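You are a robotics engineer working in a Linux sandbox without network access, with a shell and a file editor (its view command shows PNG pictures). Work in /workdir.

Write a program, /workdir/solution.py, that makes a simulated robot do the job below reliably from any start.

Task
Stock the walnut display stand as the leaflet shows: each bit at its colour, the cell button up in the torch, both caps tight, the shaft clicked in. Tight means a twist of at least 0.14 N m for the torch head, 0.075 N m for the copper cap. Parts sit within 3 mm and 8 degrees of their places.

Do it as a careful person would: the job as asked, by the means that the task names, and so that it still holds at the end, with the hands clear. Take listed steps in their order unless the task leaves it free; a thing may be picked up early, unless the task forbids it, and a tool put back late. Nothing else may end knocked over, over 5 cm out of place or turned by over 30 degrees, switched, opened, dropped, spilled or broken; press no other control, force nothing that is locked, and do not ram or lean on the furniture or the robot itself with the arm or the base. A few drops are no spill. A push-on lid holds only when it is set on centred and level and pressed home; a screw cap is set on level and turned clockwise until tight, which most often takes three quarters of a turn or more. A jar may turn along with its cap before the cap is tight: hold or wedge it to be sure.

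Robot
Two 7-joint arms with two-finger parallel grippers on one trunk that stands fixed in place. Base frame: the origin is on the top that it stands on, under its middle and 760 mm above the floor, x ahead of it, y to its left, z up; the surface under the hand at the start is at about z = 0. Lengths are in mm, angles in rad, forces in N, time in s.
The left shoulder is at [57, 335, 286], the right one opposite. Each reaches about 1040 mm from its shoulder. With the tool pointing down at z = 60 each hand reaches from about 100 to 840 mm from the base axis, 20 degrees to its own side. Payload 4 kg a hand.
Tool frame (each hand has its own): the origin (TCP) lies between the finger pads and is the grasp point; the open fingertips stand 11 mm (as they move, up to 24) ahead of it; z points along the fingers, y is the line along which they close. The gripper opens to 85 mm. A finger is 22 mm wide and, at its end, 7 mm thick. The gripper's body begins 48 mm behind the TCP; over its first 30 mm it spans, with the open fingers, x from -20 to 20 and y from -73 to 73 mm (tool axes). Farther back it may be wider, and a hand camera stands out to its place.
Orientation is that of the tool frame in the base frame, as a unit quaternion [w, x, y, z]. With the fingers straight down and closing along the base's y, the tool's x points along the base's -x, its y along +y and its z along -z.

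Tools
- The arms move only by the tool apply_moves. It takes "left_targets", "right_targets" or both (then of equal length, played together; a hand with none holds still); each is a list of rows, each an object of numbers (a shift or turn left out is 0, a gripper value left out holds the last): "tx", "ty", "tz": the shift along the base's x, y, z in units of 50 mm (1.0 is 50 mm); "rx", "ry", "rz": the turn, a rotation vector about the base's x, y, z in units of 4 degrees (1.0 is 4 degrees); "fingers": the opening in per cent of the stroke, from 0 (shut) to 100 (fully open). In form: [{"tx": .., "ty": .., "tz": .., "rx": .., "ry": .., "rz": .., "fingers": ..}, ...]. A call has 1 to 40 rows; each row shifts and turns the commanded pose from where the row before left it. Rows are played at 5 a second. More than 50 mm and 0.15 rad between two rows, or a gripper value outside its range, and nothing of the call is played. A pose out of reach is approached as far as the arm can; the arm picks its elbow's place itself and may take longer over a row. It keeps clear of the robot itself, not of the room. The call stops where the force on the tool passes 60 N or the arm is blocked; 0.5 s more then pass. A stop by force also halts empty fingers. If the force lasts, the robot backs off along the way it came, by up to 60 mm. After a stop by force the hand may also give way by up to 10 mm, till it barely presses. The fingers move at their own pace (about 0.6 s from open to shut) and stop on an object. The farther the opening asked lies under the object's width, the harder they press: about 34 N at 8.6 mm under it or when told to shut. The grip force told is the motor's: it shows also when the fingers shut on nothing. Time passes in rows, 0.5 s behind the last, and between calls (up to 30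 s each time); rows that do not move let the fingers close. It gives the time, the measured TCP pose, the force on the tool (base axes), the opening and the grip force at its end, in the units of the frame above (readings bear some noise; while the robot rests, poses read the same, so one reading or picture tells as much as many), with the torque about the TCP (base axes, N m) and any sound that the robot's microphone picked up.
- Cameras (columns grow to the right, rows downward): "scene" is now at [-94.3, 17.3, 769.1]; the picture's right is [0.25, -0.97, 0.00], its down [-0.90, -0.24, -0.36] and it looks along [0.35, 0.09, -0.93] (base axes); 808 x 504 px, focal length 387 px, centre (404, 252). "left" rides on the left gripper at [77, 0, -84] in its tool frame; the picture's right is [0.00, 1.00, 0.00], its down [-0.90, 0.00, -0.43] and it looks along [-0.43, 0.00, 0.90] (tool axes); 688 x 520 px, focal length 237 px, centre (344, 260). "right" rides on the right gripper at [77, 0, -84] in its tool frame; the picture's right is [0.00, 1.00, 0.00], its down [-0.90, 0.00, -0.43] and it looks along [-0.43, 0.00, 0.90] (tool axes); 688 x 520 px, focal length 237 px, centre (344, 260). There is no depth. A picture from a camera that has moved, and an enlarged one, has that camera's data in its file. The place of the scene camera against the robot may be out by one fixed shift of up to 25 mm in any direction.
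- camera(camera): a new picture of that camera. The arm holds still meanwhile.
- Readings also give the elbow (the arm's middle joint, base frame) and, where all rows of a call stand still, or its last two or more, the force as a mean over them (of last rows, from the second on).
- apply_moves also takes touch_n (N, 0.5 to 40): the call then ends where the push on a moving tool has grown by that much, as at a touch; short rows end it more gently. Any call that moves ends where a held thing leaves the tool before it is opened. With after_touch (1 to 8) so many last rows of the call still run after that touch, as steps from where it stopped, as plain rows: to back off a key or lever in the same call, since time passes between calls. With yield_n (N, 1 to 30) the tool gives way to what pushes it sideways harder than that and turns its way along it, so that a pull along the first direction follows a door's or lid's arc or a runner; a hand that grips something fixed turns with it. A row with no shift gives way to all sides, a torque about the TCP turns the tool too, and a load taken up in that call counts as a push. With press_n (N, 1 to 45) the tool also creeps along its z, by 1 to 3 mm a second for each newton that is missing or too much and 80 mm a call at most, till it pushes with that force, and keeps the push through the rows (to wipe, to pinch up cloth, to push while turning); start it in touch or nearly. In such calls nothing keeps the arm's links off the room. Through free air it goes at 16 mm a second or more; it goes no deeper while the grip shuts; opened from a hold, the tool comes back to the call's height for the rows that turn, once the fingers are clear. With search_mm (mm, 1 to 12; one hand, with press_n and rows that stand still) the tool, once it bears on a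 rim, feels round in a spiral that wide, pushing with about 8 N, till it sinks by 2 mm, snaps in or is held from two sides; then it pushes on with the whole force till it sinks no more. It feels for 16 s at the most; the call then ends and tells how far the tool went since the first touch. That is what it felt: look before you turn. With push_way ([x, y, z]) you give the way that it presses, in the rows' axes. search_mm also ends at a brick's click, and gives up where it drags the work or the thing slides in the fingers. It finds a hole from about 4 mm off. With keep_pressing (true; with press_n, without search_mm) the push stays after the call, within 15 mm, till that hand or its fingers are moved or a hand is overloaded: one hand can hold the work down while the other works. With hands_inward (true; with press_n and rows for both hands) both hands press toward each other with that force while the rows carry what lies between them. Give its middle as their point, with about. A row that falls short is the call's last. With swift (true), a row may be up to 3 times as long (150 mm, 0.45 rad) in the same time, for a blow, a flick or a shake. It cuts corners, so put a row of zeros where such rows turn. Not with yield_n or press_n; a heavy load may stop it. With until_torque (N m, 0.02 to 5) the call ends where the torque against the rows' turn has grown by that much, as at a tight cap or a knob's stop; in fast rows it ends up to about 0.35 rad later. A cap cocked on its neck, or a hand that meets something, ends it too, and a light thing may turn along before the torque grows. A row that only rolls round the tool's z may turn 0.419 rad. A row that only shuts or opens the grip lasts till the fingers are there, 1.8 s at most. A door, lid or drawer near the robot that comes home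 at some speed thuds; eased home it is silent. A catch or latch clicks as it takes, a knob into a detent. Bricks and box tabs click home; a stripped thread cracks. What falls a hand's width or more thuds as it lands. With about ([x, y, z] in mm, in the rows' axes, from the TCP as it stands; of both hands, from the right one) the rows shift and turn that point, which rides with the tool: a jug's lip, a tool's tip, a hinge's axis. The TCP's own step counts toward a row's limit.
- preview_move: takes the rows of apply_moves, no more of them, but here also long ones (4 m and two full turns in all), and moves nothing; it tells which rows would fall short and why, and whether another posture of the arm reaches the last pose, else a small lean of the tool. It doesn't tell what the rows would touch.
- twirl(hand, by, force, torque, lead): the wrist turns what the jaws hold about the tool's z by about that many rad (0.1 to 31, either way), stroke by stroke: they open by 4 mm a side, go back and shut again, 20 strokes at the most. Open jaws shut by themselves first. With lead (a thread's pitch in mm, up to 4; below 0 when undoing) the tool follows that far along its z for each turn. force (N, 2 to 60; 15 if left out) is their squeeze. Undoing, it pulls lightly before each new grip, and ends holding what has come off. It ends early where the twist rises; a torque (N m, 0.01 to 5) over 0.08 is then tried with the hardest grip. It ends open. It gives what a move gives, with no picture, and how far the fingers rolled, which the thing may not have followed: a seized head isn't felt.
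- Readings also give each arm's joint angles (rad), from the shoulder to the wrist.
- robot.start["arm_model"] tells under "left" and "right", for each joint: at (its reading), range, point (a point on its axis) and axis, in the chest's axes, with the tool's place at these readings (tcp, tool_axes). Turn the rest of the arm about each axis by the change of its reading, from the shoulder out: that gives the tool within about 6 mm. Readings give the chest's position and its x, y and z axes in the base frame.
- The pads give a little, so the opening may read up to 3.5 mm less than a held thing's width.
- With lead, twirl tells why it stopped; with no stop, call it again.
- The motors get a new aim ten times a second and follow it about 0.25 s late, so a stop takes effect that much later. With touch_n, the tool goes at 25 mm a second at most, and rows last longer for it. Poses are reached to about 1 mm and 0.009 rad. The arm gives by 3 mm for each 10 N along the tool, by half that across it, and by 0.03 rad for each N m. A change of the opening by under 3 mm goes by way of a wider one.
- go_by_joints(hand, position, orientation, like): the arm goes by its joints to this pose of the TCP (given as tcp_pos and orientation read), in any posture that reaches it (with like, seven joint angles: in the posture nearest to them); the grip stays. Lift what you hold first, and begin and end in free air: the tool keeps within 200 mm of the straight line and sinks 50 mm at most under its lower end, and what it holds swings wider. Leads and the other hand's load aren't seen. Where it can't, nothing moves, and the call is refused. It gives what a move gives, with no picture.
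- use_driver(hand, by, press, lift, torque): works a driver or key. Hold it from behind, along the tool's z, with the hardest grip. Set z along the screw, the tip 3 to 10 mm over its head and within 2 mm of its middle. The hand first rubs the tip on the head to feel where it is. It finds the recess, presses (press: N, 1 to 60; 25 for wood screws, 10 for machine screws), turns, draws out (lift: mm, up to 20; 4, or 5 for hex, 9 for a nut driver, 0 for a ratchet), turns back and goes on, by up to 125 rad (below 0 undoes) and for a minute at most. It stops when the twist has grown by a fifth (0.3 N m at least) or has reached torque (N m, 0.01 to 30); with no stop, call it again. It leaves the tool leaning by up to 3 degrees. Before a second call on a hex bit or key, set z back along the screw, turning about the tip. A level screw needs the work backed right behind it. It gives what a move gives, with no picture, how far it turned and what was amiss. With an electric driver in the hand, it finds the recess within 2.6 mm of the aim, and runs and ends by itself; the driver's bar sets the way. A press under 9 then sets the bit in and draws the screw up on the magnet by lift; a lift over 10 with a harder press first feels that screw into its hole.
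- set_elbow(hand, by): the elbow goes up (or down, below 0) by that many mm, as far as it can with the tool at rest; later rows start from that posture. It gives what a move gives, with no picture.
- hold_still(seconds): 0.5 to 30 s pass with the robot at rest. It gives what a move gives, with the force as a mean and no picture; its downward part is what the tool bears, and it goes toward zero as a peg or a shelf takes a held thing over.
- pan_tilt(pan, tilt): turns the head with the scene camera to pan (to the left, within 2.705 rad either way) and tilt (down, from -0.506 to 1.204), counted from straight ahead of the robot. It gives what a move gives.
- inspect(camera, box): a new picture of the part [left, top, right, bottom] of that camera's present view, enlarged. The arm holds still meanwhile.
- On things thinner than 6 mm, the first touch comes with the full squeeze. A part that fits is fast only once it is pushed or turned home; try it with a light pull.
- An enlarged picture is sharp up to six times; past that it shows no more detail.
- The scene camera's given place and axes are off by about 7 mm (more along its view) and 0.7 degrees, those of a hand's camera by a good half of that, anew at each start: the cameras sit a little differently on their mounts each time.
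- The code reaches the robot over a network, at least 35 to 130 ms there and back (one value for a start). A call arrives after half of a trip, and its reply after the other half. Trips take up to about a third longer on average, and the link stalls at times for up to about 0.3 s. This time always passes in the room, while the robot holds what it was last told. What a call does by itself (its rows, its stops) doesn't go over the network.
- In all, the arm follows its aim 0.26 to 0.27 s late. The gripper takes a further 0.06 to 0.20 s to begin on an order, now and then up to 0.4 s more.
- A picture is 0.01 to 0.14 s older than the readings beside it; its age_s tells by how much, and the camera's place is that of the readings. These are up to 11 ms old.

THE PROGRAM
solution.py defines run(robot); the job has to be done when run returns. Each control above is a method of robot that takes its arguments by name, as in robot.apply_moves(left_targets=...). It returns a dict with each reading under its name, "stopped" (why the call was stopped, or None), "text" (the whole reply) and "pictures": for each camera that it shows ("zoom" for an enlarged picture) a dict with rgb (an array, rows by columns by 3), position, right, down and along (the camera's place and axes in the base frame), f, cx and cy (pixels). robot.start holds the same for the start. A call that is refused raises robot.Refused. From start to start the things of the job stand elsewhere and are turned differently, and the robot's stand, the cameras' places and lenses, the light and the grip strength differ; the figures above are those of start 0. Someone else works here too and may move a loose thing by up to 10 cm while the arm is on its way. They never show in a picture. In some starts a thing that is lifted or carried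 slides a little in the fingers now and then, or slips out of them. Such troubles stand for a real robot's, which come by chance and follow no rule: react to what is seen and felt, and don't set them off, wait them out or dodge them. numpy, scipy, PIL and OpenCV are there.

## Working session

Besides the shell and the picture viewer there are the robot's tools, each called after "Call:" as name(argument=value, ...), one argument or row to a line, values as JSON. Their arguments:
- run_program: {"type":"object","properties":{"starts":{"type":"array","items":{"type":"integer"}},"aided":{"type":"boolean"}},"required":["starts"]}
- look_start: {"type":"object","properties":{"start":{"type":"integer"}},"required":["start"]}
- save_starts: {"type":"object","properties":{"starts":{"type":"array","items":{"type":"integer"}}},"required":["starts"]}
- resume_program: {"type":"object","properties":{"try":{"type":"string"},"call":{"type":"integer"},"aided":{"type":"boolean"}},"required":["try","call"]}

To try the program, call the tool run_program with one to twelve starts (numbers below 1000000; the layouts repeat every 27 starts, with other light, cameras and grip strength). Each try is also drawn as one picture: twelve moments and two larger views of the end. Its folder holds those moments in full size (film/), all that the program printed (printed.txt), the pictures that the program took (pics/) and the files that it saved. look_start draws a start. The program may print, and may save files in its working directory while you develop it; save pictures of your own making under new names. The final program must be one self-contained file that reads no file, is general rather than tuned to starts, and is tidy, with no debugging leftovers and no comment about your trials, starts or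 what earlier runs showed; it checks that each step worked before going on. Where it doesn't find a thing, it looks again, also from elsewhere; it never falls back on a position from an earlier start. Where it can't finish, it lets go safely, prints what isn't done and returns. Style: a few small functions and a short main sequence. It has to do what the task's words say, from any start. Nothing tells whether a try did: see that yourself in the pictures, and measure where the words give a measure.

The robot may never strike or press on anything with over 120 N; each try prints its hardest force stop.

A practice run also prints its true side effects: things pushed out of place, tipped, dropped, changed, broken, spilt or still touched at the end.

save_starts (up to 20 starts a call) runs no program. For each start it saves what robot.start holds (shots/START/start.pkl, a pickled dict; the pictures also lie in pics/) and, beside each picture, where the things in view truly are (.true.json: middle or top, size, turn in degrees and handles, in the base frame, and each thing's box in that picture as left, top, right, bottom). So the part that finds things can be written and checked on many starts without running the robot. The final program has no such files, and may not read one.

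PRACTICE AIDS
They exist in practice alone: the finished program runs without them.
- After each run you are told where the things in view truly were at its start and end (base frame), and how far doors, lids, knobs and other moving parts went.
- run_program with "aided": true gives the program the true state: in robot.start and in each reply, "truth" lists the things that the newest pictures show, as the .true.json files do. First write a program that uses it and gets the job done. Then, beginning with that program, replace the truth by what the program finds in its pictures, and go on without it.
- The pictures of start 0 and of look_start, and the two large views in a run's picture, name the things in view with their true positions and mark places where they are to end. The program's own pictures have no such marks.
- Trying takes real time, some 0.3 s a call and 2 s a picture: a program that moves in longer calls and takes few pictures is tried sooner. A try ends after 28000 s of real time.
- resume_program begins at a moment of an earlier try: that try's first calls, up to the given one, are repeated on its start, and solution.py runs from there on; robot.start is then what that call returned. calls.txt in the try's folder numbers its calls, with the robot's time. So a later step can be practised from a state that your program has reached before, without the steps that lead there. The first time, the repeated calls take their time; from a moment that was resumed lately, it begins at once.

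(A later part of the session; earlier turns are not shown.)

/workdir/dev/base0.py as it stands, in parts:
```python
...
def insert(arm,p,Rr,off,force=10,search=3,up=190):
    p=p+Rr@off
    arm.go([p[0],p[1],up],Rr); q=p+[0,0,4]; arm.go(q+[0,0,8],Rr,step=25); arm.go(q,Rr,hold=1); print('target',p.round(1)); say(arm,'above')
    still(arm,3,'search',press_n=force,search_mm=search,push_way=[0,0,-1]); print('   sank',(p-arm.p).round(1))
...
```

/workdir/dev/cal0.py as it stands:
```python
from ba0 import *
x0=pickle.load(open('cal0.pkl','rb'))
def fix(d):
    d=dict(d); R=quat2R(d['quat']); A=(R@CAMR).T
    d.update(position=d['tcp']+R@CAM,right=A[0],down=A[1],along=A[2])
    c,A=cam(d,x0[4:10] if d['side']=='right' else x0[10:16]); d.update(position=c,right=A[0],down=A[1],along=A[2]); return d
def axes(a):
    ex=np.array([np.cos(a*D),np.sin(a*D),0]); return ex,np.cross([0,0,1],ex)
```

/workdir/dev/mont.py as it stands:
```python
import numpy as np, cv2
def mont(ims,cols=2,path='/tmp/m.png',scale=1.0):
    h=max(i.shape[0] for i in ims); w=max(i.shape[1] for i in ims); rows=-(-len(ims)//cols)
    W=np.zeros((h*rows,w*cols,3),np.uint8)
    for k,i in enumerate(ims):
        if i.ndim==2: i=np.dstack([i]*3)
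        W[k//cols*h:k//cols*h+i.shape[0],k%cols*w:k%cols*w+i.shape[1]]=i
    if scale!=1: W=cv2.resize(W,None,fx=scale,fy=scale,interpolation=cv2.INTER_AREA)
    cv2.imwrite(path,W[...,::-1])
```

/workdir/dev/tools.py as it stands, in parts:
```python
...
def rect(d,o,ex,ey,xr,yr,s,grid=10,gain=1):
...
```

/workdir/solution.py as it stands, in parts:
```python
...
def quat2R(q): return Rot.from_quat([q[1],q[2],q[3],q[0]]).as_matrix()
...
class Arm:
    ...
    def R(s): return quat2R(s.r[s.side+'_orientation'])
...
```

View /tmp/m.png

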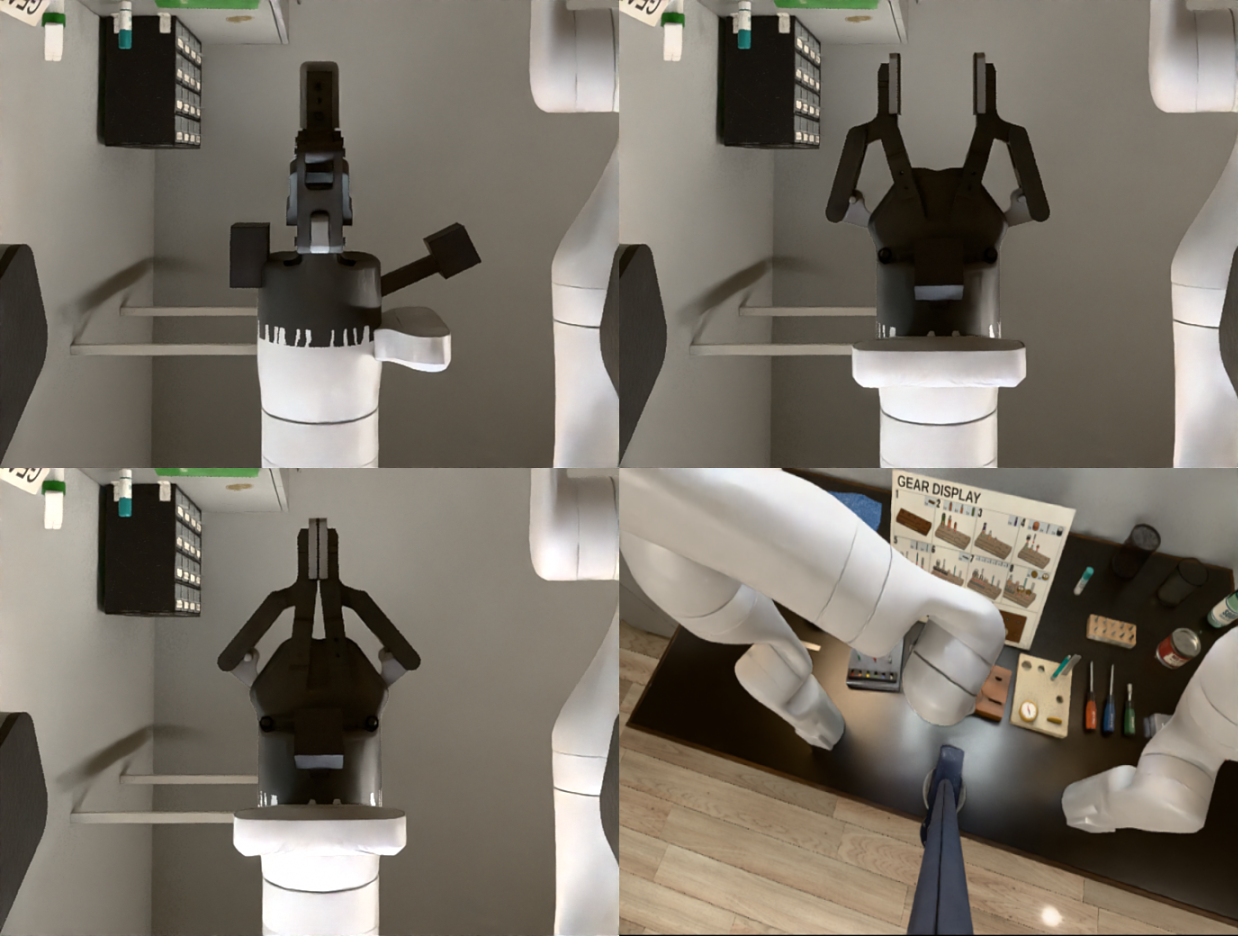

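```bash
cd /workdir/dev; cat > /tmp/v.py <<'E'
import sys; sys.path.insert(0,'/workdir/dev')
from cal0 import *
L=pickle.load(open('/workdir/runs/005_start0/log.pkl','rb'))
ex,ey=axes(-80.1); o=np.array([259.8,255.4,0])
ims=[]
for i in (17,18,19):
    d=fix(L[i]); ims.append(rect(d,o+ey*-63+[0,0,35],ex,ey,(-70,70),(-16,16),8,grid=0,gain=2.2))
d=fix(L[17]); ims.append(rect(d,o+[0,0,19],ex,ey,(-70,70),(-36,26),8,grid=0,gain=1.2))
cv2.imwrite('/tmp/m.png',np.vstack(ims)[...,::-1])
E
python3 /tmp/v.py
```

```text
(no output)
```

View /tmp/m.png

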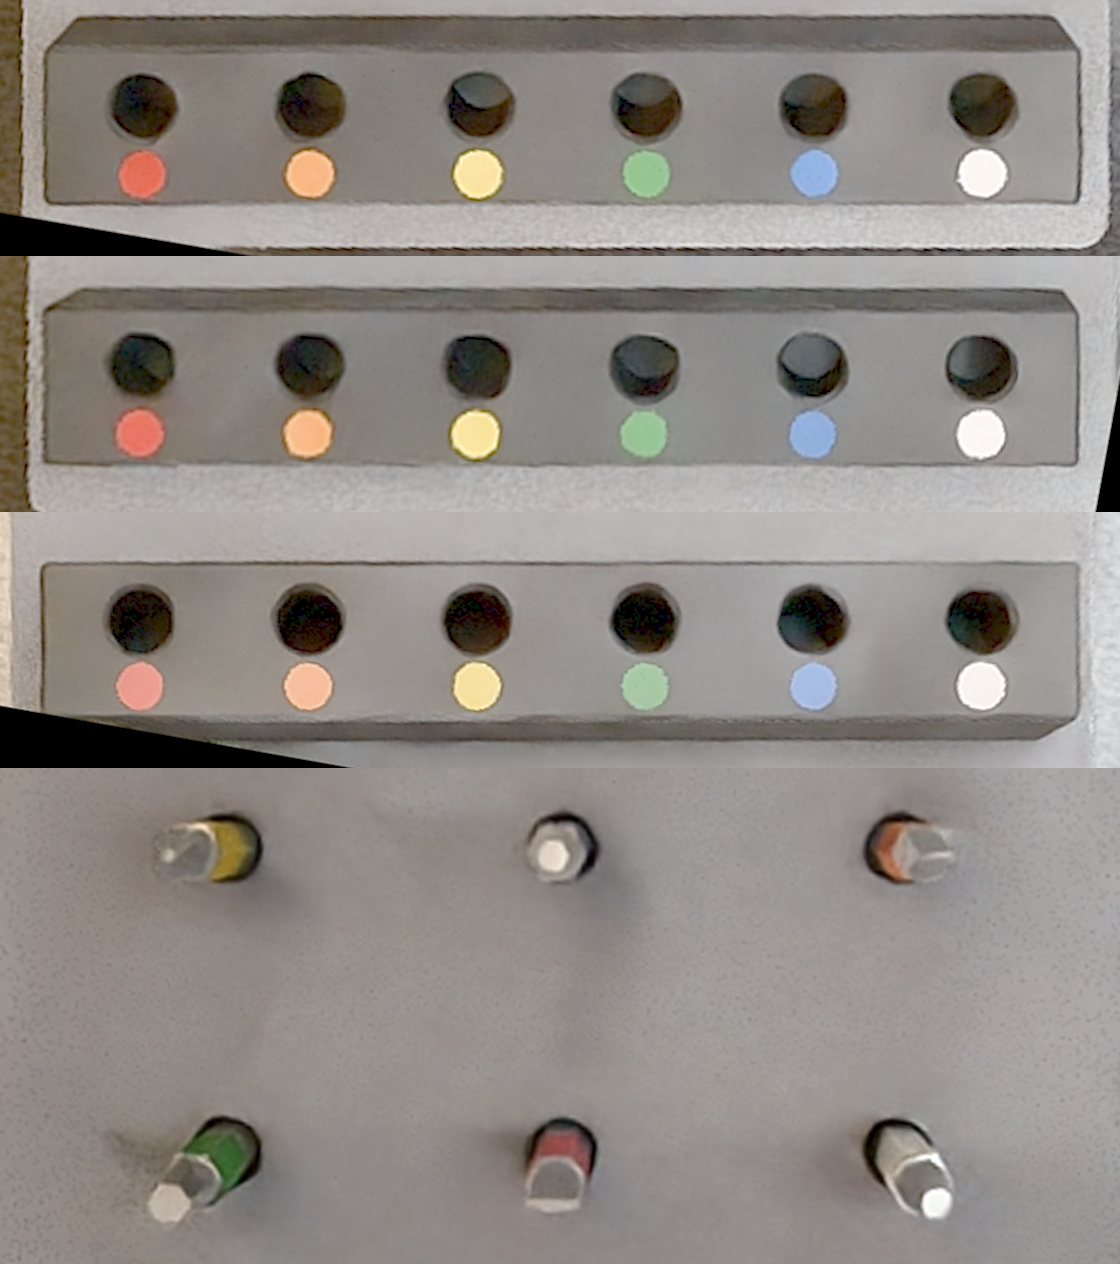

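```bash
cd /workdir/dev; cat > /tmp/v.py <<'E'
import sys; sys.path.insert(0,'/workdir/dev')
from cal0 import *
L=[fix(d) for d in pickle.load(open('/workdir/runs/009_start0/log.pkl','rb'))]
ims=[]
for d in L:
    ims.append(rect(d,[0,0,0],np.array([0,-1.,0]),np.array([1.,0,0]),(-260,260),(330,640),1.3,grid=50))
# on a slanted plane
for sl in (50,65):
  for d in L:
    ims.append(rect(d,[375,0,0],np.array([0,-1.,0]),np.array([np.cos(sl*D),0,np.sin(sl*D)]),(-260,260),(-20,290),1.3,grid=50))
mont(ims,2,scale=0.85)
E
python3 /tmp/v.py
```

```text
(no output)
```

View /tmp/m.png

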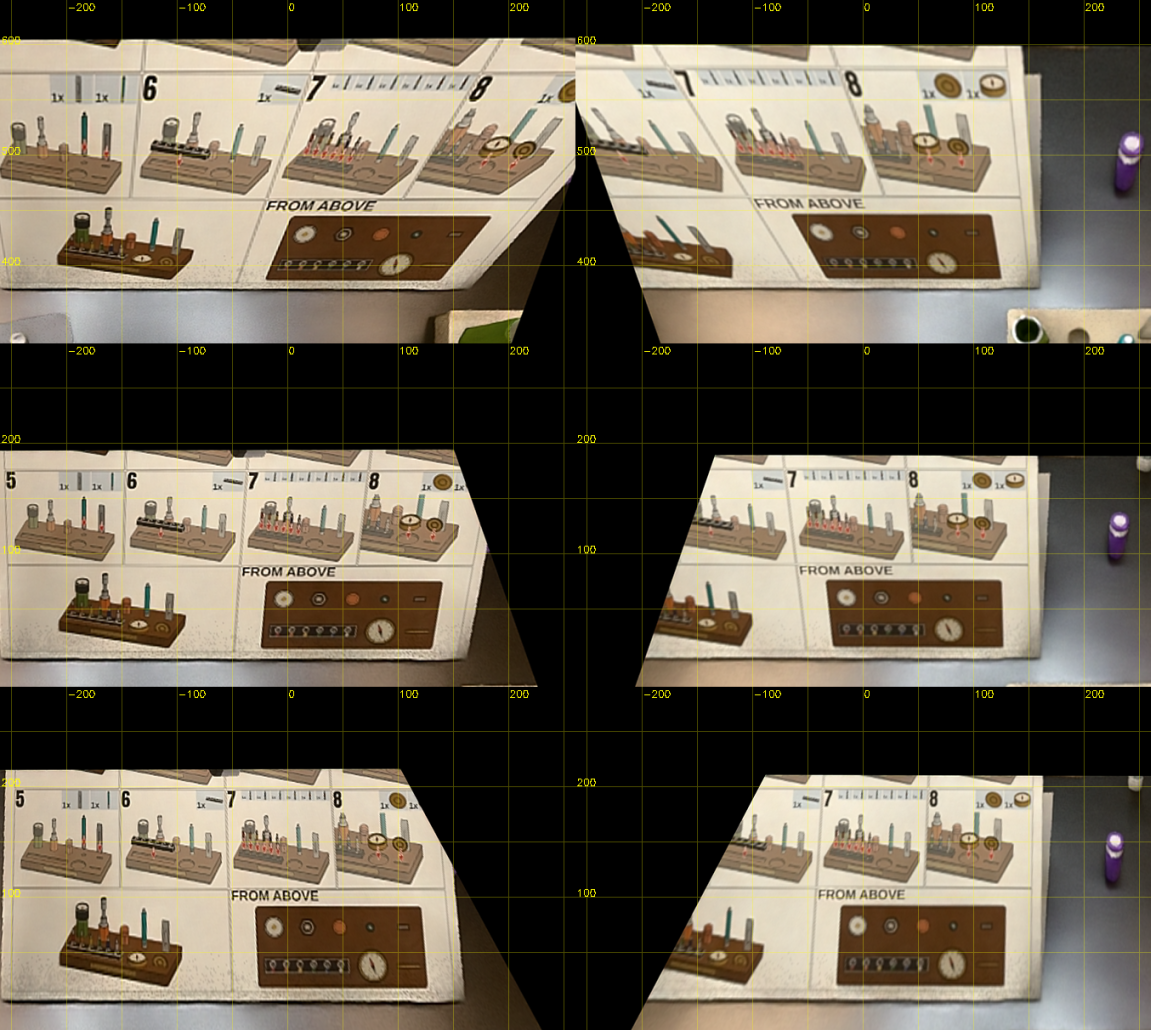

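```bash
cd /workdir/dev
cat > /tmp/v.py <<'E'
import sys,json,glob; sys.path.insert(0,'/workdir/dev')
from tools import *
np.set_printoptions(suppress=True,linewidth=200,precision=1)
M=[];TR={}
for n in range(27):
    s=pickle.load(open(f'/workdir/shots/{n}/start.pkl','rb'))
    for side in ('left','right'):
        P=s['pictures'][side]; R=quat2R(s[side+'_orientation']); A=np.array([P['right'],P['down'],P['along']]).T
        M.append([*R.T@(np.array(P['position'])-s[side+'_tcp_pos']),*Rot.from_matrix(CAMR.T@R.T@A).as_rotvec()/D,P['f'],P['cx'],P['cy'],*P['rgb'].shape[:2]])
    T={}
    for f in glob.glob(f'/workdir/shots/{n}/pics/*.true.json'):
        for t in json.load(open(f))['things']: T[t['name']]=t
    TR[n]=T
M=np.array(M); print(M.mean(0),M.std(0),M.min(0),M.max(0),sep='\n')
pickle.dump(TR,open('truth.pkl','wb'))
for n,T in TR.items():
    print(n,' '.join(f"{k.split()[-1][:4]}({T[k]['centre'][0]:.0f},{T[k]['centre'][1]:.0f},{T[k]['yaw']:.0f}{'L' if T[k]['tilt']>30 else ''}{'n' if T[k]['foot_top_z'][0]==5 else ''})" for k in ['walnut display stand','torch barrel','driver handle','copper capsule','purple cell','brass compass','bit rail'] if k in T))
print(set(k for T in TR.values() for k in T))
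E
python3 /tmp/v.py
```

```text
[ 76.8   0.  -84.7   0.1  -0.    0.  237.  344.  260.  520.  688. ]
[1.  0.7 0.8 0.1 0.  0.1 0.  0.  0.  0.  0. ]
[ 73.6  -1.7 -85.3  -0.   -0.2  -0.2 237.  344.  260.  520.  688. ]
[ 79.5   1.3 -79.1   0.3   0.1   0.1 237.  344.  260.  520.  688. ]
0 stan(248,17,-93) barr(329,-155,-90n) hand(313,297,-80n) caps(247,-290,109) cell(477,-236,121) comp(217,-171,-90) rail(198,244,-80)
1 stan(259,-15,-87) barr(513,-258,36) hand(470,262,-86) caps(241,-339,-19) cell(331,-245,-90n) comp(217,-221,-90) rail(192,235,-89)
2 stan(211,44,-51) barr(329,-155,-90n) hand(397,307,92) caps(467,-270,179) cell(471,-192,-8) comp(217,-171,-90) rail(210,275,-90)
3 stan(186,-81,-95) barr(307,-58,-167) hand(372,197,51L) caps(185,-390,-118) cell(408,-303,-98) comp(217,-271,-90) rail(197,145,-82)
4 stan(249,-80,-86) barr(398,-318,71) hand(477,194,162) caps(356,-389,-178) cell(331,-295,-90n) comp(217,-271,-90) rail(186,164,-84)
5 stan(195,-11,118) barr(338,121,-64) hand(375,262,-124) caps(449,-319,-72) cell(389,-252,162) comp(215,-222,-89) rail(203,226,-87)
6 stan(260,78,-99) barr(400,-178,-88) hand(498,349,-54) caps(156,-191,-114L) cell(433,-137,6) comp(217,-121,-90) rail(188,307,-89)
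7 stan(258,1,-88) barr(329,-205,-90n) hand(418,290,12) caps(314,-339,-142) cell(459,-249,135) comp(217,-221,-90) rail(185,232,-92)
8 stan(250,46,-95) barr(329,-155,-90n) hand(352,72,0) caps(253,-290,71) cell(371,-195,134) comp(217,-171,-90) rail(195,273,-88)
9 stan(244,-6,-63) barr(329,-205,-90n) hand(398,244,-17) caps(269,-301,-90n) cell(437,-284,-4) comp(217,-221,-90) rail(210,225,-90)
10 stan(237,39,-82) barr(348,-94,108) hand(440,309,18) caps(294,-288,-146) cell(331,-195,-90n) comp(217,-171,-90) rail(210,275,-90)
11 stan(184,-23,-101) barr(327,-247,30) hand(416,255,26) caps(219,-301,-90n) cell(373,-285,104) comp(167,-221,-90) rail(142,224,-87)
12 stan(190,35,-98) barr(387,-211,4) hand(397,327,121) caps(351,-256,-32) cell(300,-109,-172) comp(167,-171,-90) rail(146,282,-87)
13 stan(269,-28,-95) barr(372,-280,-178) hand(322,151,10) caps(437,-310,7) cell(448,-253,-76) comp(217,-221,-90) rail(187,227,-87)
14 stan(254,-28,-86) barr(385,-290,116) hand(462,277,82) caps(180,-354,79) cell(331,-245,-90n) comp(217,-221,-90) rail(187,217,-90)
15 stan(270,-14,-85) barr(440,-267,65) hand(423,253,-43) caps(193,-340,93) cell(331,-245,-90n) comp(217,-221,-90) rail(188,240,-96)
16 stan(231,23,-92) barr(279,-155,-90n) hand(409,295,-13) caps(131,-364,-55) cell(443,-214,72) comp(167,-171,-90) rail(160,261,-90)
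17 stan(227,69,-85) barr(279,-105,-90n) hand(398,360,100) caps(374,-214,-153) cell(281,-145,-90n) comp(167,-121,-90) rail(165,334,-91)
18 stan(262,-12,-109) barr(329,-205,-90n) hand(470,271,-117) caps(255,-342,174) cell(456,-251,-118) comp(217,-221,-90) rail(210,225,-90)
19 stan(213,-57,-82) barr(272,-255,-89n) hand(324,204,128) caps(426,-352,145) cell(275,-295,-89n) comp(160,-273,-89) rail(150,170,-90)
20 stan(194,151,-92) barr(279,-55,-90n) hand(283,407,-90n) caps(135,-231,-170) cell(388,-109,11) comp(167,-71,-90) rail(160,375,-90)
21 stan(183,34,-69) barr(279,-155,-90n) hand(324,310,-104) caps(103,-270,100L) cell(452,-195,86) comp(167,-171,-90) rail(150,283,-91)
22 stan(196,-147,151) barr(329,-305,-90n) hand(272,9,-35) caps(269,-401,-90n) cell(412,-368,-8) comp(217,-321,-90) rail(207,137,-97)
23 stan(190,-13,68) barr(329,-205,-90n) hand(333,257,-90n) caps(269,-301,-90n) cell(368,-236,95) comp(217,-221,-90) rail(210,225,-90)
24 stan(158,90,73) barr(284,15,-66) hand(440,373,-177) caps(219,-201,-90n) cell(359,-157,81) comp(167,-121,-90) rail(160,325,-90)
25 stan(237,134,-107) barr(390,-117,64) hand(459,437,-23) caps(184,-192,-19) cell(434,-99,25) comp(217,-71,-90) rail(193,387,-90)
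26 stan(202,36,-64) barr(327,-152,-88n) hand(375,313,23) caps(271,-251,-88n) cell(454,-219,-62) comp(216,-173,-88) rail(190,274,-84)
{'driver handle', 'torch head', 'purple cell', 'brass compass', 'copper capsule', 'copper cap', 'long green bit', 'extension shaft', 'torch barrel', 'tin lid', 'brass token', 'mini pry bar', 'long white bit', 'small cross bit', 'bit rail', 'long red bit', 'walnut display stand', 'pocket pen', 'long orange bit', 'long blue bit', 'long yellow bit'}
```

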